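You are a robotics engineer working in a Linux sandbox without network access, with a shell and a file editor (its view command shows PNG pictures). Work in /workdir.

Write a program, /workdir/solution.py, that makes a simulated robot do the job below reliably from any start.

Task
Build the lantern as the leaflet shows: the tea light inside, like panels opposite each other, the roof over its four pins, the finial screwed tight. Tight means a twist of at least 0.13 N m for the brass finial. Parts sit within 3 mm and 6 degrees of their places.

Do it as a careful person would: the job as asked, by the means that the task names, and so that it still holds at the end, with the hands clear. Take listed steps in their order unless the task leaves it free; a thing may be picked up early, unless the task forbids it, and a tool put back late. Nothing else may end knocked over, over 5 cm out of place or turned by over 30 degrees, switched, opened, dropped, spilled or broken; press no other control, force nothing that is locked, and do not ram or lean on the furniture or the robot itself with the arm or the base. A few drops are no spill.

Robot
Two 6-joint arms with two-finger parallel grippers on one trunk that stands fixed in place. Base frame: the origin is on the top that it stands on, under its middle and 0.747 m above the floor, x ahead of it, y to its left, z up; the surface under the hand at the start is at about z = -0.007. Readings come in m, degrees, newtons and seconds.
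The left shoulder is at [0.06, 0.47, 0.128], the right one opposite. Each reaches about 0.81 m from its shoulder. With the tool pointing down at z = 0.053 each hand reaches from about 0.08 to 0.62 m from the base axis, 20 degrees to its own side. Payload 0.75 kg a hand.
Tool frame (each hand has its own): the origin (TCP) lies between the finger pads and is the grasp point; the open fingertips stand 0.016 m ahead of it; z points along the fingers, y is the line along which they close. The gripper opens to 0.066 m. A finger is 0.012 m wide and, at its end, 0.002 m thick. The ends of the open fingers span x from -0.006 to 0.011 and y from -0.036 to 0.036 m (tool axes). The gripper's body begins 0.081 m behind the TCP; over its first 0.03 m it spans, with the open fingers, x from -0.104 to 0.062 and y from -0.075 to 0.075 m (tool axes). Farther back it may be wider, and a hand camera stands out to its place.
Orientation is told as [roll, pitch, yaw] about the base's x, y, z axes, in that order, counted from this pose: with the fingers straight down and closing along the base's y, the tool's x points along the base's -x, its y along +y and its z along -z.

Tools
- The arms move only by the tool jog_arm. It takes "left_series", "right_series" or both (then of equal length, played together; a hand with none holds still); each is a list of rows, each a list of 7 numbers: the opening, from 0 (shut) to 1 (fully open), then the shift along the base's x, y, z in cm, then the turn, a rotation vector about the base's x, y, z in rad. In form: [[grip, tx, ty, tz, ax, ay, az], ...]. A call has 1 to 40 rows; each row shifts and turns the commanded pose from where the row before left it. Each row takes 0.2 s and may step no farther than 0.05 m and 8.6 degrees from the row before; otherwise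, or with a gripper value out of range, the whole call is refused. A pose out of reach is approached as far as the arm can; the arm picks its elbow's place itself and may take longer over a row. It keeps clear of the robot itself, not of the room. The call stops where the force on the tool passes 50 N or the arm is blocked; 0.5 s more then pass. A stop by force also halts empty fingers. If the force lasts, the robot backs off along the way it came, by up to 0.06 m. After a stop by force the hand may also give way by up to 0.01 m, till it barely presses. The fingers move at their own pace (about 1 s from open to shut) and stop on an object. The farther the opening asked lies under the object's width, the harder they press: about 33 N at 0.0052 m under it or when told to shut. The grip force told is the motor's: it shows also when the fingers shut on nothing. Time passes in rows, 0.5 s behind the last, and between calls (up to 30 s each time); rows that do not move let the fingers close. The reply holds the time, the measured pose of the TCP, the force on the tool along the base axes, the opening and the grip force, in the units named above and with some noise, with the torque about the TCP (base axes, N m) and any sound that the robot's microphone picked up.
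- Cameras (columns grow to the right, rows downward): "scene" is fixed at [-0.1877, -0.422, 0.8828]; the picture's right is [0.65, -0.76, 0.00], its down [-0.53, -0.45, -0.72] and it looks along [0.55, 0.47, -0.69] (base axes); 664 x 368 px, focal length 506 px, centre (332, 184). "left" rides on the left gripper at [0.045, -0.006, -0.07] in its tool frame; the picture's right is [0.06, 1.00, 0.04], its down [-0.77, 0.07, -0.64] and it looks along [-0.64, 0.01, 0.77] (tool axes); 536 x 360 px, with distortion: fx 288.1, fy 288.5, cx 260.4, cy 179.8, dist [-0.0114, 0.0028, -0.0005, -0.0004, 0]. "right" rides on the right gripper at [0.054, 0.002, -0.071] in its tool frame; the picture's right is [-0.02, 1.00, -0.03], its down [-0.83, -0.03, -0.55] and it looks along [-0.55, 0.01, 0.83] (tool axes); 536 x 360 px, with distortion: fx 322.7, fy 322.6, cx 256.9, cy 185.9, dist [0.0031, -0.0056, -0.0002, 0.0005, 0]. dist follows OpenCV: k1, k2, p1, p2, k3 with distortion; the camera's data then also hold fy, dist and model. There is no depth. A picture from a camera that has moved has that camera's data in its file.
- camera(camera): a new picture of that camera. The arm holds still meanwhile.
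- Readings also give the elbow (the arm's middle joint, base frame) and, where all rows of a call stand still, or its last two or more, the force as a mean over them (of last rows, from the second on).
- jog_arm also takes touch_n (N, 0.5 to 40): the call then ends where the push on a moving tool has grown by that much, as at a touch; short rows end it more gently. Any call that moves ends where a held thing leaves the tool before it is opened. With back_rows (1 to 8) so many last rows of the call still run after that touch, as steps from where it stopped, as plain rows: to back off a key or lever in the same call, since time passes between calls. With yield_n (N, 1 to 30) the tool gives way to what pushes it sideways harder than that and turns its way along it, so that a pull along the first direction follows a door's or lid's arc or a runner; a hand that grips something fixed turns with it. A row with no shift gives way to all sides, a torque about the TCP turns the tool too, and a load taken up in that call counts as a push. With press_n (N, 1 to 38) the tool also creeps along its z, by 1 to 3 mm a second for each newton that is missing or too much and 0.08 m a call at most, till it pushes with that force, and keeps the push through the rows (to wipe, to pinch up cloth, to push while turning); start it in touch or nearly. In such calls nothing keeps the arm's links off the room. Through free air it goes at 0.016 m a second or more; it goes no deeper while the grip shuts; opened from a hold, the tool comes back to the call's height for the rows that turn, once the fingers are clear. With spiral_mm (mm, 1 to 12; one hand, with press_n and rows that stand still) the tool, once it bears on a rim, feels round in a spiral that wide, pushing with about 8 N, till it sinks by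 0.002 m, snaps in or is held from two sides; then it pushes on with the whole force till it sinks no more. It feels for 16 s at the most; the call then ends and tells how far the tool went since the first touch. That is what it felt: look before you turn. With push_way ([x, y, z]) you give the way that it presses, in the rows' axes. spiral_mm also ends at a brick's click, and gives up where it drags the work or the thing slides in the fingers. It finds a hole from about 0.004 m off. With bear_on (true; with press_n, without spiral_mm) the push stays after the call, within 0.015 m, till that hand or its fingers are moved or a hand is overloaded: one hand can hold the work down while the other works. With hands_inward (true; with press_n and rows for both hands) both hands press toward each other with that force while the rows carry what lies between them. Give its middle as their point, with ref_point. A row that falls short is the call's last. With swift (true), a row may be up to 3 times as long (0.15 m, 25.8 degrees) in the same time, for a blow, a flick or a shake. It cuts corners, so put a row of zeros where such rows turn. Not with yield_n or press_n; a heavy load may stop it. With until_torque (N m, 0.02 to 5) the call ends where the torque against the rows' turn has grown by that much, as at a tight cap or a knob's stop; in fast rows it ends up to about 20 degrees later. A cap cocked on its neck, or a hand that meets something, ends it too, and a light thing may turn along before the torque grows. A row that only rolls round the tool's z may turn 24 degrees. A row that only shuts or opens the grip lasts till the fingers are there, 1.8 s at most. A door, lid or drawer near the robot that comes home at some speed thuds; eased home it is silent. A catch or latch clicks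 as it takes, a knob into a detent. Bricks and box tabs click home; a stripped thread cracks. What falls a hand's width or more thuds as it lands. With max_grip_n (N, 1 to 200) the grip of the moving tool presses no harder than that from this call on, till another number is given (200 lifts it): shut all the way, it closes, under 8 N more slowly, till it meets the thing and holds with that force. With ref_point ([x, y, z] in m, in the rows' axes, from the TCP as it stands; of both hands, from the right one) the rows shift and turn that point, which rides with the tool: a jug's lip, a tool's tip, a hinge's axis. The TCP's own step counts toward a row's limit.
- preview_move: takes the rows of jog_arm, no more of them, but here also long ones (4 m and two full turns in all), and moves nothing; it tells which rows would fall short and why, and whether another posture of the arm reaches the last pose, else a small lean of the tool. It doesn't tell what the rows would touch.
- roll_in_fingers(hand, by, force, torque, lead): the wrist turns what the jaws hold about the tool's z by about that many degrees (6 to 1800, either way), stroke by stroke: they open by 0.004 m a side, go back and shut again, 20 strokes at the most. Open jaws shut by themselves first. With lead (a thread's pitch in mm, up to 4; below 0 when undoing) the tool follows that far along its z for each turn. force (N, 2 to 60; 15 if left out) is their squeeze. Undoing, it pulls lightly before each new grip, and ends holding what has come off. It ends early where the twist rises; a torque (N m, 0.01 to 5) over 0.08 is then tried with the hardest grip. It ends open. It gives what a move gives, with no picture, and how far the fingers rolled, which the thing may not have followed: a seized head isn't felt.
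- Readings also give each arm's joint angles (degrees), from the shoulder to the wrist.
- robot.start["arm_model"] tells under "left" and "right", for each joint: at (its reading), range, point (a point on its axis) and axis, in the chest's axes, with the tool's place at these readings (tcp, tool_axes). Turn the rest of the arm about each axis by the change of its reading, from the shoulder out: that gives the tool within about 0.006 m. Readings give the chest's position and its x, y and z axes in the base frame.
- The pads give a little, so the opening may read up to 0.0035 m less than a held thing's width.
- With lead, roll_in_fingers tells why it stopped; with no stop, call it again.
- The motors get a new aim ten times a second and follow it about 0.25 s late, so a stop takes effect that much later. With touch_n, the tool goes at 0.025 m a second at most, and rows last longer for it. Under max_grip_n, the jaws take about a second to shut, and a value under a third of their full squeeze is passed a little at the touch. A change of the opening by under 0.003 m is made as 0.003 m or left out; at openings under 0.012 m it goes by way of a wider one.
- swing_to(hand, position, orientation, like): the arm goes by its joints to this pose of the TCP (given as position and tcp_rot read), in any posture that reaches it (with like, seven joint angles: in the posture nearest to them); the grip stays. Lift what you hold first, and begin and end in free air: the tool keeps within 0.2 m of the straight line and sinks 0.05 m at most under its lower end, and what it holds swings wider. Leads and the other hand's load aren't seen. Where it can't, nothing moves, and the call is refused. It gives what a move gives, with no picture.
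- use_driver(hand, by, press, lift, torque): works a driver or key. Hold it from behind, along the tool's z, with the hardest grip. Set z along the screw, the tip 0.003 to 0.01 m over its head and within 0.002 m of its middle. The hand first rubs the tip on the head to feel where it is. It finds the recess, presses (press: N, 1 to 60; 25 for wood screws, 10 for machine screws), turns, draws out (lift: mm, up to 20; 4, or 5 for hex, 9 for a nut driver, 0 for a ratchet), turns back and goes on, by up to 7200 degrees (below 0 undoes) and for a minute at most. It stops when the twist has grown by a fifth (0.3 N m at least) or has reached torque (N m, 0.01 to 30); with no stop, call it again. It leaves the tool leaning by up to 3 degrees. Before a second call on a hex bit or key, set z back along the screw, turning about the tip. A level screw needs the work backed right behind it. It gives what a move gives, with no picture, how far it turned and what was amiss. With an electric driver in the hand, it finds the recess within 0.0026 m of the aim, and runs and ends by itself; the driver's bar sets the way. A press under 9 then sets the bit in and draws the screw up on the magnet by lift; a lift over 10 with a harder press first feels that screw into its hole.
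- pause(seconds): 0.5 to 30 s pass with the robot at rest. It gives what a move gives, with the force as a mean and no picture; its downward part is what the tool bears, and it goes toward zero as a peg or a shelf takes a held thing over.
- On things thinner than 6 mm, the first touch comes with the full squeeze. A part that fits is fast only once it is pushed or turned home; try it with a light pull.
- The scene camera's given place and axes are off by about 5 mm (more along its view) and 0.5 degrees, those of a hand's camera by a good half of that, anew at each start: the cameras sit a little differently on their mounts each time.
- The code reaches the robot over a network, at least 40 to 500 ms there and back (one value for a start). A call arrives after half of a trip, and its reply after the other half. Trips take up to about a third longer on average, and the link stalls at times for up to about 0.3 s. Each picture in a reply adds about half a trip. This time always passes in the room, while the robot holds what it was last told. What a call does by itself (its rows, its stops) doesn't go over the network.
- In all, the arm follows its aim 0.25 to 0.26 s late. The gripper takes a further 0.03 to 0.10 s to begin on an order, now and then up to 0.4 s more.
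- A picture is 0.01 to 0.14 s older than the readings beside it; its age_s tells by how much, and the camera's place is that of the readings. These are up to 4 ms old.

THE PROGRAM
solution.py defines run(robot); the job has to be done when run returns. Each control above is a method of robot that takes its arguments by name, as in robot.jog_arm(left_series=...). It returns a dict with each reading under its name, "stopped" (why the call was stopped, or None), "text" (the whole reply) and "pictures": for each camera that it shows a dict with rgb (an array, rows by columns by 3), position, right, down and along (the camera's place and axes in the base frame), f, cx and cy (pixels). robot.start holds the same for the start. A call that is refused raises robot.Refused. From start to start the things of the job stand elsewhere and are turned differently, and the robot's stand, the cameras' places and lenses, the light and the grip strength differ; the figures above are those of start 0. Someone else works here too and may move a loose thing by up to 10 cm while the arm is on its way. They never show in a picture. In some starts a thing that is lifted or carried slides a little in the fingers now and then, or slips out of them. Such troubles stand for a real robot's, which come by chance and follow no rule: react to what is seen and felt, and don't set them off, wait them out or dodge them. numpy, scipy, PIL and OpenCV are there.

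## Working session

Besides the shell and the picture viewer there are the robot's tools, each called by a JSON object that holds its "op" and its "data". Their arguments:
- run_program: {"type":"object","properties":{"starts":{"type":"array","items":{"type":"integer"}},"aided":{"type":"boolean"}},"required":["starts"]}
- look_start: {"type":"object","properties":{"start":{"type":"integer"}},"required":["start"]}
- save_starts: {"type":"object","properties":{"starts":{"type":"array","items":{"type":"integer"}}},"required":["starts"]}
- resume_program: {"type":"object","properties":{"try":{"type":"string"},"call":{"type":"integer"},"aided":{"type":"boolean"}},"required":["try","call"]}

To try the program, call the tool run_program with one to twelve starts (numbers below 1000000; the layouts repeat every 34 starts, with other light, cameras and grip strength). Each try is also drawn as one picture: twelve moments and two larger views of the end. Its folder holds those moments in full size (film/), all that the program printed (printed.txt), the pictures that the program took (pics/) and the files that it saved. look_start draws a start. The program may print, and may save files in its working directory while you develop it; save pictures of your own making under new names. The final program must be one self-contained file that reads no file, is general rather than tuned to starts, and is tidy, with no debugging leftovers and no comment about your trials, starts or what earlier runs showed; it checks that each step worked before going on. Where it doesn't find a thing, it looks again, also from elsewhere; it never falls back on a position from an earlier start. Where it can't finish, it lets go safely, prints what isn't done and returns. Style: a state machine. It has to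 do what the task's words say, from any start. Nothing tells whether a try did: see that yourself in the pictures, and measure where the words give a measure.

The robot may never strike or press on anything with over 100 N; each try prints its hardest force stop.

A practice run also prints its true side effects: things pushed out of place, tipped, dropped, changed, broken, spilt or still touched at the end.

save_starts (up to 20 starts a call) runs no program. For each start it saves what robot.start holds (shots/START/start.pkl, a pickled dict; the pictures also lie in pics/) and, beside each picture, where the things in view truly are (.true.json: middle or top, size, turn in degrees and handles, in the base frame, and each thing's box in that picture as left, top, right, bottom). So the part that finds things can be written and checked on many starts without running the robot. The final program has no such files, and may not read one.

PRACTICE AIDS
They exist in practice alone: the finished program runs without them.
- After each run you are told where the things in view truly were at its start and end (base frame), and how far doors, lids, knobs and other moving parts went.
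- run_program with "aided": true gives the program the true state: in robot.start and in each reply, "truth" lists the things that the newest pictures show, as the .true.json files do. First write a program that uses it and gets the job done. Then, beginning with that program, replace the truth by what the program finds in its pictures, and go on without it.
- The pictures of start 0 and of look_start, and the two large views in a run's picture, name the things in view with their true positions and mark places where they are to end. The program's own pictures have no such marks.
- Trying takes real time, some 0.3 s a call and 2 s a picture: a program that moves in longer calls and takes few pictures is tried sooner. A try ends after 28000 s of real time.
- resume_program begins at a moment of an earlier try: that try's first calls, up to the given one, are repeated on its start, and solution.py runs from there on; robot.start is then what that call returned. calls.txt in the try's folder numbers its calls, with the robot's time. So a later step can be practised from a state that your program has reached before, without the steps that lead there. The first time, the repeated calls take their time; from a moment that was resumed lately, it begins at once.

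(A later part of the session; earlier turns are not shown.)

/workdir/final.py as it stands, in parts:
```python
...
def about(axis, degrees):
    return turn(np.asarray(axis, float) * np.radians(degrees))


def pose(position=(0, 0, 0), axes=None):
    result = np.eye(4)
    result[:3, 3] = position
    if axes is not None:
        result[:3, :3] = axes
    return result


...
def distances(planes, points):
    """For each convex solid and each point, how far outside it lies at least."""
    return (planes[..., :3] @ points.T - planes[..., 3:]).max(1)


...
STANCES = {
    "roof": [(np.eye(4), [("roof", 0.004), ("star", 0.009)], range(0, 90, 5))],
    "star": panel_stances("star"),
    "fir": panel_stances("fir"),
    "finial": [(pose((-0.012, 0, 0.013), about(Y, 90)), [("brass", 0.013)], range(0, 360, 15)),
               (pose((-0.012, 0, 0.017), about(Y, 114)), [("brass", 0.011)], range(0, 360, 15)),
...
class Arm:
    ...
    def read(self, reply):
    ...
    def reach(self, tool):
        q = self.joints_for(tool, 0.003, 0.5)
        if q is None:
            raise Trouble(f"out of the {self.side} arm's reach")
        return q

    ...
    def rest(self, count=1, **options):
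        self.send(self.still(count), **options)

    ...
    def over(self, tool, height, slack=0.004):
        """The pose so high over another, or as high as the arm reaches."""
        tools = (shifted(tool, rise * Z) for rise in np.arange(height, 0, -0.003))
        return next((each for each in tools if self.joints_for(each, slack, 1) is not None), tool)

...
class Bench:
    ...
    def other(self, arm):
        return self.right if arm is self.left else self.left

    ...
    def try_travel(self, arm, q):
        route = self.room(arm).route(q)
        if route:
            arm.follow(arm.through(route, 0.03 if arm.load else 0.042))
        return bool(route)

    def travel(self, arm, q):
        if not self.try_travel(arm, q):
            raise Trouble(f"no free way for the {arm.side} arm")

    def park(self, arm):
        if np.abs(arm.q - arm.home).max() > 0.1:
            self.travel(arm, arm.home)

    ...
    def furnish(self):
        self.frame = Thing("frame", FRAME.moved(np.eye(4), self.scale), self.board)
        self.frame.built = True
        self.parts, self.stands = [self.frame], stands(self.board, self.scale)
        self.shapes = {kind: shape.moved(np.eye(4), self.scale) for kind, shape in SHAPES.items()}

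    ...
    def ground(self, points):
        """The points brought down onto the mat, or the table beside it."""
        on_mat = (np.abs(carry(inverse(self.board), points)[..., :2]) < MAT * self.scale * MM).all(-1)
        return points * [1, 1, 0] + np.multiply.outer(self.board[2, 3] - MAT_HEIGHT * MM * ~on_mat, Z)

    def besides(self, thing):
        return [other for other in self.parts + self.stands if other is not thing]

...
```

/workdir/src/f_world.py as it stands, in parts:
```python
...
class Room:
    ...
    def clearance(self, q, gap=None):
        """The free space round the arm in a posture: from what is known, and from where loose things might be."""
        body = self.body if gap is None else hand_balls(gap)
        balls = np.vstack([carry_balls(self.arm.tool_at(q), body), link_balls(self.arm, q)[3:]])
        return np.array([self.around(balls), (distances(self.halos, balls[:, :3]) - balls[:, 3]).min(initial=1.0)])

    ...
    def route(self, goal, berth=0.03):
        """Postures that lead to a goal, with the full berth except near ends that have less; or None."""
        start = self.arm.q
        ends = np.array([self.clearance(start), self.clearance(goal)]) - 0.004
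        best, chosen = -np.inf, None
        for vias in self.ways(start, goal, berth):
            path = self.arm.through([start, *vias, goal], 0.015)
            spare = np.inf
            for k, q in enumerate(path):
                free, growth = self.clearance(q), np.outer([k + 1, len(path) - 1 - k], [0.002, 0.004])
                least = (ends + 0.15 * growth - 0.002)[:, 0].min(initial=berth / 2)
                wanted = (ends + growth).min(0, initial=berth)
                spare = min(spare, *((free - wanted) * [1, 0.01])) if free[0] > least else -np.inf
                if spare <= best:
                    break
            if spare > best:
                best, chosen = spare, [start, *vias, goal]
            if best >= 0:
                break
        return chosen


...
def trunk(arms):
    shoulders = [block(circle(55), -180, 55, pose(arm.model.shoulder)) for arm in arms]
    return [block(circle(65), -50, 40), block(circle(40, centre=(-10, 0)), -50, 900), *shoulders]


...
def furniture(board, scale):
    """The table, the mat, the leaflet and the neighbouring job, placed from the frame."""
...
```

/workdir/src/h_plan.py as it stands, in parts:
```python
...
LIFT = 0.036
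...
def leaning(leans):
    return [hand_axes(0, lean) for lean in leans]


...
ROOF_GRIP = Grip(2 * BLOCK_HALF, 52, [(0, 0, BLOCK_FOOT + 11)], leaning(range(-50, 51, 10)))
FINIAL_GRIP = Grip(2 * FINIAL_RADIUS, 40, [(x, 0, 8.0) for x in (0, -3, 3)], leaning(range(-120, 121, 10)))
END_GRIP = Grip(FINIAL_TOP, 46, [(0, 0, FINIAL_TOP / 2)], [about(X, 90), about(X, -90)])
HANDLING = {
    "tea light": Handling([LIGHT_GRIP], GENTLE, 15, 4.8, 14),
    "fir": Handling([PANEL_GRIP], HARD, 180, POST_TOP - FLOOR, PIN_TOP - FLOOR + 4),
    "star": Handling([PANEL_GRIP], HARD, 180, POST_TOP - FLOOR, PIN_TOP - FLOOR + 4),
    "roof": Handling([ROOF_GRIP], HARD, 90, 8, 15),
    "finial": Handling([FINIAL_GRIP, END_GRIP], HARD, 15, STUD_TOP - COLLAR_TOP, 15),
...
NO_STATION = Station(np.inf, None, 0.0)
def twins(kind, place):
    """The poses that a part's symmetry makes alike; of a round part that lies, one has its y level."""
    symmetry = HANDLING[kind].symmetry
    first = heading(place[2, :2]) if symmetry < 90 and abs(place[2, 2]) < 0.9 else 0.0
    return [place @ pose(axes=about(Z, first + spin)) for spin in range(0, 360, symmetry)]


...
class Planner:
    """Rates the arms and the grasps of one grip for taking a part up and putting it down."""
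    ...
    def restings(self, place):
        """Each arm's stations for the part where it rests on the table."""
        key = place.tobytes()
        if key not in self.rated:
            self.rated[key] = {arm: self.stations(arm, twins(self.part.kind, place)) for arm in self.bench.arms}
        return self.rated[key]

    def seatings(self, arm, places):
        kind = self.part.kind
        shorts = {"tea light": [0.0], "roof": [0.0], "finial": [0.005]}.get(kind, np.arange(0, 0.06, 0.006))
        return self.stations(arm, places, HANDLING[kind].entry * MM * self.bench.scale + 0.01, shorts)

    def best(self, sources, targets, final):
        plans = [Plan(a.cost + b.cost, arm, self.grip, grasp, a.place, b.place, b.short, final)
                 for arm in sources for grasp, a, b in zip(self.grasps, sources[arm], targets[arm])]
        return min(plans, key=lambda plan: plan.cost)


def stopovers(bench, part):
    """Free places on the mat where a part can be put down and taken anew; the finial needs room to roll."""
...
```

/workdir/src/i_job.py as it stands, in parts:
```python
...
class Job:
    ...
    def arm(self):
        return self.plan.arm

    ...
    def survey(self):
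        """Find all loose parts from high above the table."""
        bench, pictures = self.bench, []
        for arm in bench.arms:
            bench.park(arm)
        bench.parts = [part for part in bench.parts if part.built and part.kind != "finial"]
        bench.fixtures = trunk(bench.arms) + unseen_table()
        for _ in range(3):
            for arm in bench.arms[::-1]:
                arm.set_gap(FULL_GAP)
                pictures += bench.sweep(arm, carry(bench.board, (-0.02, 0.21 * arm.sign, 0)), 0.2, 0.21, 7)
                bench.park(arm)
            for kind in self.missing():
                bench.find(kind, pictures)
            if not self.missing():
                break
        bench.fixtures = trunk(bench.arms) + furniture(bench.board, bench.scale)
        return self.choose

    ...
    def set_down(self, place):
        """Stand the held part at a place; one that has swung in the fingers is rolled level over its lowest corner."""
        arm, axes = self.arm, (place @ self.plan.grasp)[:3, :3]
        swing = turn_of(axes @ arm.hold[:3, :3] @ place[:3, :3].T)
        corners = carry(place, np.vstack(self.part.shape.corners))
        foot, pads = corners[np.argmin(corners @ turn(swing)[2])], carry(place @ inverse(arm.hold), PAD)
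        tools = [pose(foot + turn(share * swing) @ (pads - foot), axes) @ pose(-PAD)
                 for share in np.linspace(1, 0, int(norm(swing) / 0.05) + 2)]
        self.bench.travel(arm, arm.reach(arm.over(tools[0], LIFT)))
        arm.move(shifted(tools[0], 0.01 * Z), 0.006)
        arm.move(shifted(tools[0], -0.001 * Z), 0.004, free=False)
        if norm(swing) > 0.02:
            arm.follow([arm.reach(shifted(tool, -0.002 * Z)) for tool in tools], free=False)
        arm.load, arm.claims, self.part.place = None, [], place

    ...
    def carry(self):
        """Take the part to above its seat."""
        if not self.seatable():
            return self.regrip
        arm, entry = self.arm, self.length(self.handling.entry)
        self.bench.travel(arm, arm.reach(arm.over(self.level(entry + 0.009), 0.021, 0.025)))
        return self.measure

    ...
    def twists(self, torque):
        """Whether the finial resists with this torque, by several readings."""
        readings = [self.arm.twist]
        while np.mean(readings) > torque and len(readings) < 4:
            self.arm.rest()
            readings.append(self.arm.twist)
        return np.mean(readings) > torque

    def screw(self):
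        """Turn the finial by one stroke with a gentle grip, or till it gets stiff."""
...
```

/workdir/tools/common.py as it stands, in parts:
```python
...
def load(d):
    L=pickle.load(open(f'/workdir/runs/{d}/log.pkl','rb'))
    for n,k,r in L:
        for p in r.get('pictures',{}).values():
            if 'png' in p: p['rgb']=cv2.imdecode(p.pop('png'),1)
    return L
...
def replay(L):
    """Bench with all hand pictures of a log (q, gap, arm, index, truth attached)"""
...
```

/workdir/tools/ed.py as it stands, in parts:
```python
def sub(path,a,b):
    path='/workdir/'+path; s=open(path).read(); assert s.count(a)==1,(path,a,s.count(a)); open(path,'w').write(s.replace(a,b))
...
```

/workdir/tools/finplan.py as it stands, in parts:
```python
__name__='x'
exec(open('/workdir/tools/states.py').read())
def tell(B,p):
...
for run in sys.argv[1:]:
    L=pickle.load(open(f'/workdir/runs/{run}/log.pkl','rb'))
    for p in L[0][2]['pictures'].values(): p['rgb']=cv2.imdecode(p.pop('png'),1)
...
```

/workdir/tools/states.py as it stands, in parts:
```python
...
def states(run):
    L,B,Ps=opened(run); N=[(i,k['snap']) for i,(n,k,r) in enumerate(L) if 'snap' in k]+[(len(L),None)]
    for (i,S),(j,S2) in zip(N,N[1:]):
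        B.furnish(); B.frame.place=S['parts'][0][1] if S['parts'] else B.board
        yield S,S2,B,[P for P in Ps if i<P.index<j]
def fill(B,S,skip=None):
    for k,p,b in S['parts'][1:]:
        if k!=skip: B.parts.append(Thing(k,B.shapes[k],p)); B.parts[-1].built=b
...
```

{"op": "run_program", "data": {"starts": [690476,689959,497642,143194,149376,4025,7958,235410,242091,186821,187529]}}

```text
start 690476: the program ran to its end; ended at 1481 s after 881 calls; force stops 0; side effects: none; picture: runs/043_start690476/film.png
truly, at the start (base frame, m): battery tea light middle [0.298, -0.133, 0.026], turned -148.0 degrees; fir panel middle [0.306, 0.166, 0.055], turned 88.0 degrees; fir panel middle [0.428, 0.162, 0.055], turned 88.0 degrees; star panel middle [0.431, 0.289, 0.055], turned -92.0 degrees; star panel middle [0.291, 0.298, 0.055], turned -95.0 degrees; lantern roof middle [0.401, -0.235, 0.029], turned 36.0 degrees; brass finial middle [0.164, -0.127, 0.013], turned -128.0 degrees; lantern frame middle [0.353, 0.0, 0.068], turned -92.0 degrees; lantern board middle [0.353, 0.0, 0.01], turned -92.0 degrees; lantern leaflet middle [0.616, -0.014, 0.133], turned -92.0 degrees
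truly, at the end (base frame, m): battery tea light middle [0.36, 0.002, 0.041], turned -100.0 degrees; fir panel middle [0.405, 0.0, 0.07], turned 88.0 degrees; fir panel middle [0.316, 0.003, 0.07], turned 88.0 degrees; star panel middle [0.359, -0.044, 0.07], turned -2.0 degrees; lantern roof middle [0.361, 0.002, 0.137], turned 178.0 degrees; brass finial middle [0.361, 0.002, 0.166], turned -15.0 degrees; brass candle cup middle [0.222, -0.499, 0.024], turned -40.0 degrees; brass candle cup middle [0.314, -0.504, 0.024], turned -53.0 degrees; beeswax candle middle [0.374, -0.528, 0.052], turned -81.0 degrees; beeswax candle middle [0.44, -0.503, 0.052], turned -120.0 degrees; beeswax candle middle [0.4, -0.58, 0.052], turned -93.0 degrees; brass candle cup middle [0.341, -0.586, 0.024], turned -45.0 degrees; beeswax candle middle [0.399, -0.632, 0.052], turned -92.0 degrees
screw: the right arm was stopped: stopped in row 2 (right hand): the held thing left the tool; the commanded pose is now the measured one
The lantern is built.

start 689959: the program ran to its end; ended at 1446 s after 780 calls; force stops 0; side effects: none; picture: runs/043_start689959/film.png
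truly, at the start (base frame, m): battery tea light middle [0.294, -0.189, 0.026], turned -83.0 degrees; fir panel middle [0.313, 0.139, 0.056], turned -91.0 degrees; fir panel middle [0.437, 0.136, 0.056], turned 89.0 degrees; star panel middle [0.332, 0.266, 0.056], turned 86.0 degrees; star panel middle [0.42, 0.267, 0.056], turned -89.0 degrees; lantern roof middle [0.389, -0.307, 0.029], turned 19.0 degrees; brass finial middle [0.253, -0.099, 0.021], turned -42.0 degrees; lantern frame middle [0.362, -0.029, 0.068], turned -91.0 degrees; lantern board middle [0.362, -0.029, 0.01], turned -91.0 degrees; lantern leaflet middle [0.615, -0.103, 0.133], turned -91.0 degrees; beeswax candle middle [0.389, -0.465, 0.054], turned -81.0 degrees; brass candle cup middle [0.326, -0.477, 0.025], turned -95.0 degrees; brass candle cup middle [0.225, -0.502, 0.025], turned -125.0 degrees
truly, at the end (base frame, m): battery tea light middle [0.366, -0.025, 0.041], turned -29.0 degrees; fir panel middle [0.411, -0.026, 0.071], turned -92.0 degrees; fir panel middle [0.32, -0.023, 0.071], turned 88.0 degrees; star panel middle [0.364, -0.071, 0.071], turned 178.0 degrees; star panel middle [0.367, 0.02, 0.071], turned -2.0 degrees; lantern roof middle [0.365, -0.025, 0.139], turned -93.0 degrees; brass finial middle [0.365, -0.025, 0.169], turned -121.0 degrees; beeswax candle middle [0.389, -0.465, 0.054], turned -81.0 degrees; brass candle cup middle [0.326, -0.477, 0.025], turned -95.0 degrees; brass candle cup middle [0.225, -0.502, 0.025], turned -125.0 degrees; beeswax candle middle [0.434, -0.54, 0.054], turned -81.0 degrees; brass candle cup middle [0.234, -0.609, 0.025], turned -48.0 degrees; brass candle cup middle [0.301, -0.629, 0.025], turned -62.0 degrees; beeswax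 candle middle [0.384, -0.634, 0.054], turned -62.0 degrees; beeswax candle middle [0.479, -0.564, 0.054], turned -78.0 degrees
The lantern is built.

start 497642: the program ran to its end; ended at 1327 s after 752 calls; force stops 0; side effects: none; picture: runs/043_start497642/film.png
truly, at the start (base frame, m): battery tea light middle [0.26, -0.163, 0.023], turned -107.0 degrees; fir panel middle [0.246, 0.167, 0.053], turned -84.0 degrees; fir panel middle [0.347, 0.304, 0.053], turned 97.0 degrees; star panel middle [0.218, 0.292, 0.053], turned 96.0 degrees; star panel middle [0.374, 0.18, 0.053], turned -84.0 degrees; lantern roof middle [0.342, -0.312, 0.026], turned -105.0 degrees; brass finial middle [0.216, -0.191, 0.018], turned -42.0 degrees; lantern frame middle [0.318, 0.0, 0.067], turned -84.0 degrees; lantern board middle [0.318, 0.0, 0.006], turned -84.0 degrees; lantern leaflet middle [0.584, 0.056, 0.128], turned -86.0 degrees; beeswax candle middle [0.449, -0.447, 0.049], turned -95.0 degrees; brass candle cup middle [0.311, -0.484, 0.021], turned -128.0 degrees; beeswax candle middle [0.41, -0.507, 0.049], turned -15.0 degrees; brass candle cup middle [0.243, -0.497, 0.021], turned -70.0 degrees
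truly, at the end (base frame, m): fir panel middle [0.366, 0.007, 0.069], turned 95.0 degrees; fir panel middle [0.272, -0.002, 0.069], turned 95.0 degrees; star panel middle [0.314, 0.049, 0.069], turned 5.0 degrees; star panel middle [0.323, -0.045, 0.069], turned 5.0 degrees; lantern roof middle [0.319, 0.002, 0.14], turned -175.0 degrees; brass finial middle [0.319, 0.002, 0.171], turned -70.0 degrees; brass candle cup middle [0.311, -0.484, 0.021], turned -128.0 degrees; brass candle cup middle [0.243, -0.497, 0.021], turned -70.0 degrees; beeswax candle middle [0.41, -0.507, 0.049], turned -15.0 degrees; beeswax candle middle [0.449, -0.447, 0.049], turned -95.0 degrees; brass candle cup middle [0.357, -0.591, 0.021], turned -79.0 degrees; beeswax candle middle [0.46, -0.554, 0.049], turned -71.0 degrees; brass candle cup middle [0.26, -0.627, 0.021], turned -79.0 degrees; beeswax candle middle [0.465, -0.607, 0.049], turned -72.0 degrees
The lantern is built.

start 143194: the program ran to its end; ended at 2186 s after 817 calls; force stops 0; side effects: none; picture: runs/043_start143194/film.png
truly, at the start (base frame, m): battery tea light middle [0.329, -0.177, 0.027], turned -30.0 degrees; fir panel middle [0.447, 0.196, 0.057], turned 91.0 degrees; star panel middle [0.336, 0.33, 0.057], turned 91.0 degrees; star panel middle [0.32, 0.193, 0.057], turned 91.0 degrees; lantern roof middle [0.47, -0.297, 0.03], turned -10.0 degrees; brass finial middle [0.287, 0.049, 0.022], turned -67.0 degrees; lantern frame middle [0.377, 0.022, 0.071], turned -89.0 degrees; lantern board middle [0.377, 0.022, 0.01], turned -89.0 degrees; lantern leaflet middle [0.64, 0.009, 0.133], turned -89.0 degrees; beeswax candle middle [0.473, -0.448, 0.051], turned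 -99.0 degrees
truly, at the end (base frame, m): battery tea light middle [0.377, 0.023, 0.043], turned -12.0 degrees; fir panel middle [0.33, 0.022, 0.073], turned 91.0 degrees; fir panel middle [0.424, 0.024, 0.073], turned 91.0 degrees; star panel middle [0.379, -0.025, 0.073], turned 1.0 degrees; lantern roof middle [0.378, 0.023, 0.144], turned 91.0 degrees; brass finial middle [0.297, 0.046, 0.019], turned 16.0 degrees; brass candle cup middle [0.295, -0.511, 0.023], turned -87.0 degrees; brass candle cup middle [0.364, -0.507, 0.023], turned -87.0 degrees; beeswax candle middle [0.473, -0.448, 0.051], turned -99.0 degrees; beeswax candle middle [0.474, -0.5, 0.051], turned -99.0 degrees; brass candle cup middle [0.337, -0.643, 0.023], turned -63.0 degrees; brass candle cup middle [0.411, -0.607, 0.023], turned -132.0 degrees; beeswax candle middle [0.521, -0.524, 0.051], turned -81.0 degrees; beeswax candle middle [0.477, -0.602, 0.051], turned -68.0 degrees
pick: the star is not where it was
lift: the left arm was stopped: stopped in row 7 (left hand): the held thing left the tool; the commanded pose is now the measured one
inspect: no grasp takes the finial to its place
inspect: no grasp takes the finial to its place
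inspect: no grasp takes the finial to its place
inspect: no grasp takes the finial to its place
inspect: no grasp takes the finial to its place
inspect: no grasp takes the finial to its place
inspect: no grasp takes the finial to its place
inspect: no grasp takes the finial to its place
Not done: the finial is not in its place; the finial is not tight.

start 149376: the program ran to its end; ended at 884 s after 473 calls; force stops 4, the hardest at 54 N; side effects: none; picture: runs/043_start149376/film.png
truly, at the start (base frame, m): battery tea light middle [0.308, -0.041, 0.026], turned 110.0 degrees; fir panel middle [0.259, 0.375, 0.056], turned 87.0 degrees; fir panel middle [0.406, 0.244, 0.056], turned 96.0 degrees; star panel middle [0.294, 0.238, 0.056], turned -86.0 degrees; star panel middle [0.393, 0.382, 0.056], turned -79.0 degrees; lantern roof middle [0.435, -0.223, 0.029], turned 8.0 degrees; brass finial middle [0.244, 0.014, 0.021], turned 144.0 degrees; lantern frame middle [0.359, 0.071, 0.069], turned -86.0 degrees; lantern board middle [0.359, 0.071, 0.009], turned -86.0 degrees; lantern leaflet middle [0.618, 0.088, 0.132], turned -87.0 degrees
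truly, at the end (base frame, m): battery tea light middle [0.348, -0.091, 0.026], turned -144.0 degrees; fir panel middle [0.27, 0.315, 0.02], turned 88.0 degrees; fir panel middle [0.41, 0.189, 0.02], turned 93.0 degrees; star panel middle [0.26, 0.18, 0.056], turned -85.0 degrees; star panel middle [0.405, 0.326, 0.018], turned -93.0 degrees; lantern roof middle [0.419, -0.275, 0.029], turned 10.0 degrees; brass candle cup middle [0.3, -0.464, 0.023], turned -85.0 degrees; brass candle cup middle [0.369, -0.458, 0.023], turned -85.0 degrees; brass candle cup middle [0.397, -0.513, 0.023], turned -132.0 degrees; brass candle cup middle [0.351, -0.557, 0.023], turned -79.0 degrees; beeswax candle middle [0.475, -0.393, 0.05], turned -93.0 degrees; beeswax candle middle [0.478, -0.444, 0.05], turned -96.0 degrees; beeswax candle middle [0.486, -0.546, 0.05], turned -66.0 degrees; advent ring middle [0.417, -0.723, 0.021], turned -85.0 degrees; advent board middle [0.42, -0.724, 0.012], turned -86.0 degrees
enter: the tea light has swung in the fingers
regrip: the left arm was stopped: stopped in row 12 (left hand): the force on the tool passed its limit at 50 N (the readings are from after the stop) (hand on the other arm); the commanded pose is now the measured one
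regrip: the left arm was stopped: stopped in row 11 (left hand): the force on the tool passed its limit at 51 N (the readings are from after the stop) (hand on the other arm); the commanded pose is now the measured one
regrip: the left arm was stopped: stopped in row 11 (left hand): the force on the tool passed its limit at 54 N (the readings are from after the stop) (hand on the other arm); the commanded pose is now the measured one
regrip: the left arm was stopped: stopped in row 2 (left hand): the force on the tool passed its limit at 51 N (the readings are from after the stop) (hand on the other arm); the commanded pose is now the measured one
lift: the fingers missed the tea light
choose: the tea light is nowhere to be seen
choose: the tea light is nowhere to be seen
choose: the tea light is nowhere to be seen
Not done: the tea light is not in its place; the fir is not in its place; the fir is not in its place; the star is not in its place; the star is not in its place; the roof is not in its place; the finial is not in its place; the finial is not tight.

start 4025: the program ran to its end; ended at 1389 s after 645 calls; force stops 0; side effects: none; picture: runs/043_start4025/film.png
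truly, at the start (base frame, m): battery tea light middle [0.289, -0.131, 0.017], turned -125.0 degrees; fir panel middle [0.301, 0.353, 0.046], turned 88.0 degrees; fir panel middle [0.275, 0.225, 0.046], turned 76.0 degrees; star panel middle [0.405, 0.366, 0.046], turned 89.0 degrees; star panel middle [0.434, 0.224, 0.046], turned 83.0 degrees; lantern roof middle [0.421, -0.196, 0.02], turned 135.0 degrees; brass finial middle [0.181, -0.025, 0.004], turned 142.0 degrees; lantern frame middle [0.344, 0.063, 0.059], turned -92.0 degrees; lantern board middle [0.344, 0.063, 0.001], turned -92.0 degrees; lantern leaflet middle [0.608, 0.055, 0.124], turned -92.0 degrees; beeswax candle middle [0.385, -0.392, 0.043], turned -90.0 degrees
truly, at the end (base frame, m): battery tea light middle [0.35, 0.061, 0.032], turned -99.0 degrees; fir panel middle [0.305, 0.063, 0.061], turned 87.0 degrees; star panel middle [0.352, 0.106, 0.061], turned 177.0 degrees; star panel middle [0.348, 0.017, 0.061], turned 177.0 degrees; lantern roof middle [0.35, 0.062, 0.128], turned -93.0 degrees; brass finial middle [0.35, 0.062, 0.157], turned 56.0 degrees; beeswax candle middle [0.385, -0.392, 0.043], turned -90.0 degrees; brass candle cup middle [0.313, -0.433, 0.015], turned -91.0 degrees; beeswax candle middle [0.383, -0.519, 0.043], turned -115.0 degrees; brass candle cup middle [0.315, -0.524, 0.015], turned -61.0 degrees; beeswax candle middle [0.356, -0.586, 0.043], turned -124.0 degrees; beeswax candle middle [0.454, -0.489, 0.043], turned -83.0 degrees; advent ring middle [0.326, -0.732, 0.014], turned -90.0 degrees; advent board middle [0.328, -0.734, 0.004], turned -91.0 degrees; lantern frame middle [0.35, 0.062, 0.059], turned -93.0 degrees
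The lantern is built.

start 7958: the program ran to its end; ended at 1430 s after 642 calls; force stops 0; side effects: none; picture: runs/043_start7958/film.png
truly, at the start (base frame, m): battery tea light middle [0.327, -0.169, 0.022], turned 174.0 degrees; fir panel middle [0.404, 0.375, 0.052], turned 85.0 degrees; fir panel middle [0.374, 0.239, 0.052], turned 97.0 degrees; star panel middle [0.258, 0.373, 0.052], turned 92.0 degrees; star panel middle [0.286, 0.236, 0.052], turned 87.0 degrees; lantern roof middle [0.462, -0.25, 0.025], turned -8.0 degrees; brass finial middle [0.135, -0.073, 0.005], turned 71.0 degrees; lantern frame middle [0.32, 0.071, 0.065], turned -88.0 degrees; lantern board middle [0.32, 0.071, 0.005], turned -88.0 degrees; lantern leaflet middle [0.596, 0.105, 0.127], turned -88.0 degrees; beeswax candle middle [0.09, -0.21, 0.004], turned 97.0 degrees; brass candle cup middle [0.235, -0.449, 0.019], turned -71.0 degrees
truly, at the end (base frame, m): fir panel middle [0.272, 0.07, 0.068], turned 91.0 degrees; star panel middle [0.32, 0.024, 0.068], turned 1.0 degrees; lantern roof middle [0.319, 0.071, 0.138], turned 91.0 degrees; brass finial middle [0.319, 0.071, 0.168], turned -101.0 degrees; brass candle cup middle [0.235, -0.449, 0.019], turned -71.0 degrees; brass candle cup middle [0.27, -0.501, 0.022], turned -76.0 degrees; beeswax candle middle [0.336, -0.472, 0.012], turned 128.0 degrees; brass candle cup middle [0.25, -0.534, 0.019], turned -94.0 degrees; beeswax candle middle [0.326, -0.511, 0.013], turned -85.0 degrees; brass candle cup middle [0.351, -0.534, 0.022], turned -123.0 degrees; beeswax candle middle [0.36, -0.563, 0.012], turned -79.0 degrees; beeswax candle middle [0.09, -0.21, 0.004], turned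 97.0 degrees; advent ring middle [0.33, -0.731, 0.018], turned -86.0 degrees; advent board middle [0.344, -0.73, 0.007], turned -89.0 degrees; lantern frame middle [0.32, 0.071, 0.065], turned -89.0 degrees; lantern board middle [0.32, 0.071, 0.005], turned -89.0 degrees
The lantern is built.

start 235410: the program ran to its end; ended at 1513 s after 669 calls; force stops 0; side effects: none; picture: runs/043_start235410/film.png
truly, at the start (base frame, m): battery tea light middle [0.275, -0.045, 0.024], turned -166.0 degrees; fir panel middle [0.423, 0.38, 0.054], turned 102.0 degrees; fir panel middle [0.386, 0.266, 0.054], turned 80.0 degrees; star panel middle [0.259, 0.384, 0.054], turned 93.0 degrees; star panel middle [0.281, 0.262, 0.054], turned 90.0 degrees; lantern roof middle [0.436, -0.216, 0.027], turned -67.0 degrees; brass finial middle [0.15, -0.016, 0.011], turned 135.0 degrees; beeswax candle middle [0.369, -0.49, 0.053], turned -63.0 degrees; beeswax candle middle [0.388, -0.417, 0.053], turned -82.0 degrees; beeswax candle middle [0.464, -0.49, 0.053], turned -49.0 degrees; beeswax candle middle [0.368, -0.362, 0.053], turned -128.0 degrees; advent ring middle [0.339, -0.698, 0.021], turned -90.0 degrees; advent board middle [0.339, -0.699, 0.012], turned -90.0 degrees; advent leaflet middle [0.603, -0.696, 0.131], turned -90.0 degrees; lantern frame middle [0.334, 0.097, 0.066], turned -90.0 degrees; lantern board middle [0.334, 0.097, 0.008], turned -90.0 degrees
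truly, at the end (base frame, m): fir panel middle [0.288, 0.097, 0.069], turned 90.0 degrees; star panel middle [0.333, 0.051, 0.069], turned 0.0 degrees; lantern roof middle [0.334, 0.097, 0.137], turned 89.0 degrees; brass finial middle [0.334, 0.097, 0.166], turned -24.0 degrees; beeswax candle middle [0.368, -0.362, 0.053], turned -128.0 degrees; beeswax candle middle [0.388, -0.417, 0.053], turned -82.0 degrees; beeswax candle middle [0.369, -0.49, 0.053], turned -63.0 degrees; brass candle cup middle [0.288, -0.469, 0.023], turned -64.0 degrees; brass candle cup middle [0.311, -0.549, 0.023], turned -35.0 degrees; beeswax candle middle [0.464, -0.49, 0.053], turned -49.0 degrees; advent ring middle [0.339, -0.698, 0.021], turned -90.0 degrees; advent board middle [0.339, -0.699, 0.012], turned -90.0 degrees; lantern frame middle [0.334, 0.097, 0.066], turned -90.0 degrees; lantern board middle [0.334, 0.097, 0.008], turned -90.0 degrees
The lantern is built.

start 242091: the program ran to its end; ended at 1578 s after 702 calls; force stops 0; side effects: none; picture: runs/043_start242091/film.png
truly, at the start (base frame, m): battery tea light middle [0.362, -0.125, 0.019], turned -4.0 degrees; fir panel middle [0.397, 0.361, 0.048], turned 86.0 degrees; fir panel middle [0.397, 0.247, 0.048], turned 100.0 degrees; star panel middle [0.313, 0.366, 0.048], turned 93.0 degrees; star panel middle [0.279, 0.243, 0.048], turned 102.0 degrees; lantern roof middle [0.481, -0.204, 0.022], turned 44.0 degrees; brass finial middle [0.193, -0.062, 0.006], turned 47.0 degrees; lantern frame middle [0.357, 0.081, 0.06], turned -89.0 degrees; lantern board middle [0.357, 0.081, 0.003], turned -89.0 degrees; lantern leaflet middle [0.616, 0.12, 0.126], turned -86.0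 degrees; beeswax candle middle [0.34, -0.396, 0.011], turned -79.0 degrees
truly, at the end (base frame, m): fir panel middle [0.313, 0.081, 0.062], turned 91.0 degrees; star panel middle [0.358, 0.036, 0.062], turned 1.0 degrees; lantern roof middle [0.358, 0.081, 0.129], turned -180.0 degrees; brass finial middle [0.358, 0.081, 0.157], turned 96.0 degrees; brass candle cup middle [0.26, -0.443, 0.019], turned -89.0 degrees; brass candle cup middle [0.303, -0.461, 0.019], turned -71.0 degrees; beeswax candle middle [0.34, -0.396, 0.011], turned -79.0 degrees; brass candle cup middle [0.335, -0.529, 0.022], turned -89.0 degrees; beeswax candle middle [0.378, -0.451, 0.011], turned -78.0 degrees; beeswax candle middle [0.396, -0.516, 0.011], turned -79.0 degrees; beeswax candle middle [0.402, -0.554, 0.02], turned -82.0 degrees; advent ring middle [0.368, -0.719, 0.017], turned -86.0 degrees; advent board middle [0.373, -0.717, 0.005], turned -88.0 degrees; lantern frame middle [0.358, 0.081, 0.06], turned -89.0 degrees; lantern board middle [0.358, 0.081, 0.003], turned -89.0 degrees
The lantern is built.

start 186821: the program ran to its end; ended at 1741 s after 846 calls; force stops 0; side effects: none; picture: runs/043_start186821/film.png
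truly, at the start (base frame, m): battery tea light middle [0.327, -0.158, 0.018], turned -176.0 degrees; fir panel middle [0.441, 0.267, 0.048], turned 100.0 degrees; fir panel middle [0.409, 0.149, 0.048], turned 96.0 degrees; star panel middle [0.291, 0.264, 0.048], turned 95.0 degrees; star panel middle [0.302, 0.132, 0.048], turned 95.0 degrees; lantern roof middle [0.478, -0.316, 0.021], turned -171.0 degrees; brass finial middle [0.323, -0.384, 0.013], turned -14.0 degrees; lantern frame middle [0.371, -0.035, 0.061], turned -85.0 degrees; lantern board middle [0.371, -0.035, 0.001], turned -85.0 degrees; lantern leaflet middle [0.637, -0.014, 0.123], turned -86.0 degrees; brass candle cup middle [0.392, -0.506, 0.015], turned -139.0 degrees
truly, at the end (base frame, m): battery tea light middle [0.374, -0.033, 0.033], turned -116.0 degrees; fir panel middle [0.326, -0.037, 0.064], turned 95.0 degrees; fir panel middle [0.42, -0.028, 0.064], turned 95.0 degrees; star panel middle [0.378, -0.08, 0.064], turned 5.0 degrees; lantern roof middle [0.373, -0.033, 0.135], turned -85.0 degrees; brass finial middle [0.373, -0.033, 0.165], turned 30.0 degrees; brass candle cup middle [0.392, -0.506, 0.015], turned -139.0 degrees; beeswax candle middle [0.189, -0.558, 0.0], turned 94.0 degrees; brass candle cup middle [0.401, -0.555, 0.014], turned -60.0 degrees; beeswax candle middle [0.392, -0.581, 0.009], turned -99.0 degrees; brass candle cup middle [0.334, -0.643, 0.014], turned -90.0 degrees; beeswax candle middle [0.439, -0.609, 0.009], turned -95.0 degrees; brass candle cup middle [0.439, -0.652, 0.014], turned -3.0 degrees; beeswax candle middle [0.453, -0.676, 0.008], turned -59.0 degrees
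back_off: the star finds no way in
The lantern is built.

start 187529: the program ran to its end; ended at 1255 s after 646 calls; force stops 0; side effects: none; picture: runs/043_start187529/film.png
truly, at the start (base frame, m): battery tea light middle [0.264, -0.146, 0.023], turned -19.0 degrees; fir panel middle [0.385, 0.249, 0.053], turned 106.0 degrees; fir panel middle [0.389, 0.144, 0.053], turned 85.0 degrees; star panel middle [0.298, 0.27, 0.053], turned 97.0 degrees; star panel middle [0.297, 0.132, 0.053], turned 88.0 degrees; lantern roof middle [0.34, -0.322, 0.026], turned -93.0 degrees; brass finial middle [0.264, -0.197, 0.018], turned 18.0 degrees; lantern frame middle [0.335, -0.031, 0.066], turned -90.0 degrees; lantern board middle [0.335, -0.031, 0.007], turned -90.0 degrees; lantern leaflet middle [0.596, -0.037, 0.129], turned -91.0 degrees; beeswax candle middle [0.315, -0.499, 0.014], turned -109.0 degrees
truly, at the end (base frame, m): fir panel middle [0.289, -0.029, 0.068], turned -91.0 degrees; fir panel middle [0.381, -0.03, 0.068], turned 89.0 degrees; star panel middle [0.335, 0.016, 0.068], turned -1.0 degrees; star panel middle [0.334, -0.076, 0.068], turned -1.0 degrees; lantern roof middle [0.335, -0.03, 0.137], turned -1.0 degrees; brass finial middle [0.335, -0.03, 0.167], turned 115.0 degrees; beeswax candle middle [0.315, -0.499, 0.014], turned -109.0 degrees; brass candle cup middle [0.219, -0.556, 0.02], turned -88.0 degrees; brass candle cup middle [0.27, -0.569, 0.02], turned -72.0 degrees; beeswax candle middle [0.332, -0.574, 0.014], turned -67.0 degrees; beeswax candle middle [0.359, -0.62, 0.022], turned -55.0 degrees; brass candle cup middle [0.304, -0.639, 0.022], turned -93.0 degrees; beeswax candle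 middle [0.343, -0.66, 0.014], turned -56.0 degrees; brass candle cup middle [0.238, -0.689, 0.02], turned -108.0 degrees
The lantern is built.
```

```bash
cd /workdir; ls runs/043_start149376 runs/043_start149376/pics | head -20; sed -n '100,165p' runs/043_start149376/calls.txt | cut -c1-110
```

```text
runs/043_start149376:
calls.txt
film
film.png
pics
printed.txt
solution.py

runs/043_start149376/pics:
000_left.json
000_left.png
000_right.json
000_right.png
000_scene.json
000_scene.png
004_left.json
004_left.png
006_left.json
006_left.png
009_left.json
100 180.4 s camera
101 186.1 s jog_arm
102 187.3 s jog_arm
103 192.4 s jog_arm
104 193.8 s jog_arm
105 193.9 s camera
106 196.0 s jog_arm
107 197.1 s jog_arm
108 198.1 s jog_arm
109 199.2 s jog_arm
110 201.0 s jog_arm
111 203.0 s jog_arm
112 207.6 s jog_arm
113 208.6 s jog_arm
114 213.1 s jog_arm
115 213.2 s camera
116 220.7 s jog_arm
117 220.8 s camera
118 228.6 s jog_arm
119 228.7 s camera
120 231.5 s jog_arm
121 231.6 s camera
122 233.0 s jog_arm
123 234.0 s jog_arm
124 235.0 s jog_arm
125 236.1 s jog_arm
126 237.3 s jog_arm
127 238.3 s jog_arm
128 239.3 s jog_arm
129 239.4 s camera
130 241.2 s jog_arm
131 242.6 s jog_arm
132 242.8 s camera
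133 244.1 s jog_arm
134 245.1 s jog_arm
135 246.2 s jog_arm
136 247.2 s jog_arm
137 248.4 s jog_arm
138 249.4 s jog_arm
139 250.4 s jog_arm
140 250.5 s camera
141 251.6 s jog_arm
142 252.4 s jog_arm
143 253.8 s jog_arm
144 255.1 s jog_arm
145 256.1 s jog_arm
146 265.3 s jog_arm
147 265.4 s camera
148 274.1 s jog_arm
149 274.2 s camera
150 282.3 s jog_arm
151 282.4 s camera
152 284.7 s jog_arm
153 287.6 s jog_arm
154 288.6 s jog_arm
155 289.4 s jog_arm
156 290.2 s jog_arm
157 293.1 s jog_arm
158 293.9 s jog_arm
159 294.7 s jog_arm
160 295.9 s jog_arm
161 298.6 s jog_arm
162 299.4 s jog_arm
163 300.2 s jog_arm
164 301.4 s jog_arm
165 303.8 s jog_arm
```

View /workdir/runs/043_start149376/film.png

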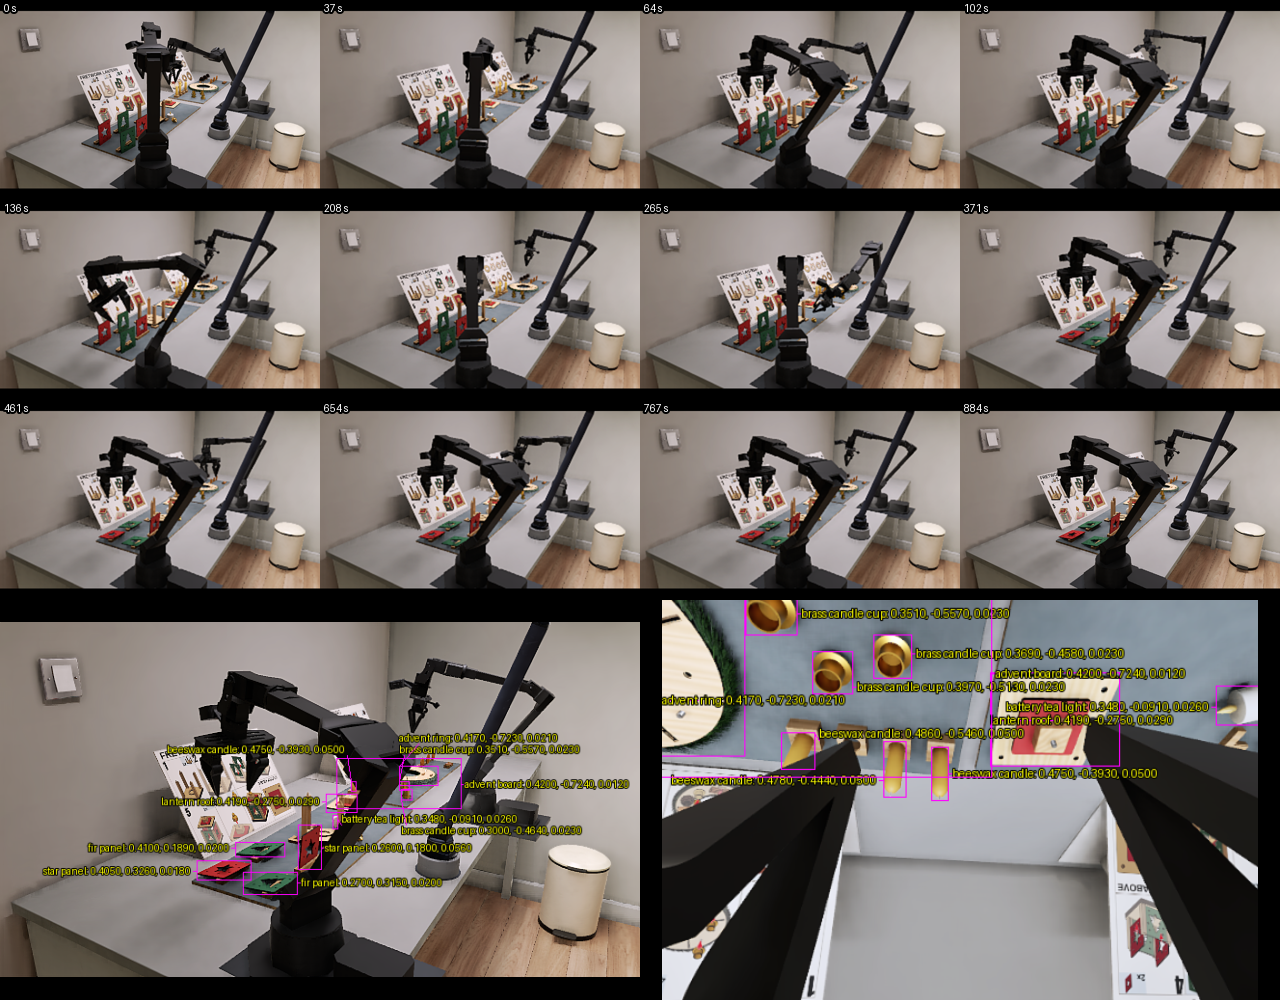

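```bash
cd /workdir && python3 - <<'E'
exec(open('tools/ed.py').read())
H='src/h_plan.py'; J='src/i_job.py'
if 'park(self.bench.other(arm))\n        self.bench.travel' not in open(J).read():
    sub(J,"        self.bench.travel(arm, arm.reach(arm.over(tools[0], LIFT)))\n","        self.bench.park(self.bench.other(arm))\n        self.bench.travel(arm, arm.reach(arm.over(tools[0], LIFT)))\n")
    sub(J,"""            arm.rest()
        if self.plan and self.arm.load""","""            arm.rest()
        if self.plan:
            watcher = bench.other(self.arm)
            bench.try_travel(watcher, watcher.home)
        if self.plan and self.arm.load""")
    sub('src/f_world.py',"""        start = self.arm.q
        ends =""","""        if self.clearance(goal)[0] < 0:
            return None
        start = self.arm.q
        ends =""")
    sub(H,"leaning(range(-120, 121, 10))","leaning(range(-170, 171, 10))")
E
grep -n "park(self.bench.other(arm))\|watcher.home" src/i_job.py; grep -n "clearance(goal)\[0\] < 0" src/f_world.py
cat > tools/finrand.py <<'E'
__name__='x'
exec(open('/workdir/tools/states.py').read())
run=sys.argv[1]; L=pickle.load(open(f'/workdir/runs/{run}/log.pkl','rb'))
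for p in L[0][2]['pictures'].values(): p['rgb']=cv2.imdecode(p.pop('png'),1)
B,_=replay([x for x in L if x[0]!='camera'])
S=[S for S in [k['snap'] for _,k,_ in L if 'snap' in k] if S['state']=='pick' and S['parts'][S['part']][0]=='finial'][0]
B.furnish(); fill(B,S); B.fixtures=trunk(B.arms)+furniture(B.board,B.scale); part=B.parts[S['part']]
P=[Planner(B,part,g) for g in HANDLING['finial'].grips]; seats={a:P[0].seatings(a,twins('finial',B.board@S['seat'])) for a in B.arms}
stops=[(s,P[0].best(P[0].restings(s),seats,True).cost) for s in stopovers(B,part)]; print(run,'onward',np.round([c for _,c in stops]))
rng=np.random.default_rng(1); planes=np.concatenate([t.planes for t in B.besides(part)]); res=Counter(); t0=time.time()
while sum(res.values())<int(sys.argv[2]) and time.time()-t0<450:
    x,y=(rng.uniform(-.11,-.065),rng.uniform(-.11,.11)) if rng.random()<.6 else (rng.uniform(-.2,.08),rng.uniform(-.36,.2))
    spin,st=rng.uniform(-180,180),rng.integers(2)
    place=pose(B.ground(carry(B.board,(x,y,0))),B.board[:3,:3]@about(Z,spin))@STANCES['finial'][st][0]
    if distances(planes,carry(place,np.vstack(part.shape.corners))).min()<0: continue
    src=P[0].restings(place); r='direct' if np.isfinite(P[0].best(src,seats,True).cost) else next((f'via{i}' for i,p in enumerate(P) for s,c in stops if np.isfinite(c+p.best(p.restings(place),p.restings(s),False).cost)),'NONE')
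    res[r]+=1
    if r=='NONE': print('  (%.0f,%.0f) spin %.0f st%d sources'%(x*1000,y*1000,spin,st),[sum(s is not NO_STATION for a in B.arms for s in p.restings(place)[a]) for p in P],flush=True)
print(dict(res))
E
(OMP_NUM_THREADS=1 timeout 570 python3 tools/finrand.py 042_start360 120 > /tmp/o1 2>&1 &); OMP_NUM_THREADS=1 timeout 570 python3 tools/finrand.py 042_start335 120 > /tmp/o2 2>&1; while pgrep -f "finrand.py 042" >/dev/null && [ $SECONDS -lt 560 ]; do sleep 5; grep -q "{" /tmp/o1 && break; done; cat /tmp/o1 /tmp/o2
```

```text
153:        self.bench.park(self.bench.other(arm))
496:            bench.try_travel(watcher, watcher.home)
135:        if self.clearance(goal)[0] < 0:
042_start360 onward [7. 5. 4. 5. 4. 5. 4. 5. 4. 4. 4. 5. 5. 4. 5. 4. 4. 4. 5. 4.]
  (-76,8) spin -61 st0 sources [0, 0]
  (-72,-24) spin 171 st0 sources [0, 0]
  (-78,-23) spin -76 st0 sources [0, 0]
  (-75,0) spin -99 st1 sources [0, 0]
{'NONE': 4, 'direct': 94, 'via0': 22}
042_start335 onward [6. 5. 4. 4. 4. 5. 4. 5. 4. 4. 4. 5. 5. 4. 5. 4. 5. 4. 5. 4.]
  (-76,8) spin -61 st0 sources [0, 0]
  (-72,-24) spin 171 st0 sources [0, 0]
  (-78,-23) spin -76 st0 sources [0, 0]
  (-75,0) spin -99 st1 sources [0, 0]
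{'via1': 2, 'NONE': 4, 'direct': 91, 'via0': 23}
```

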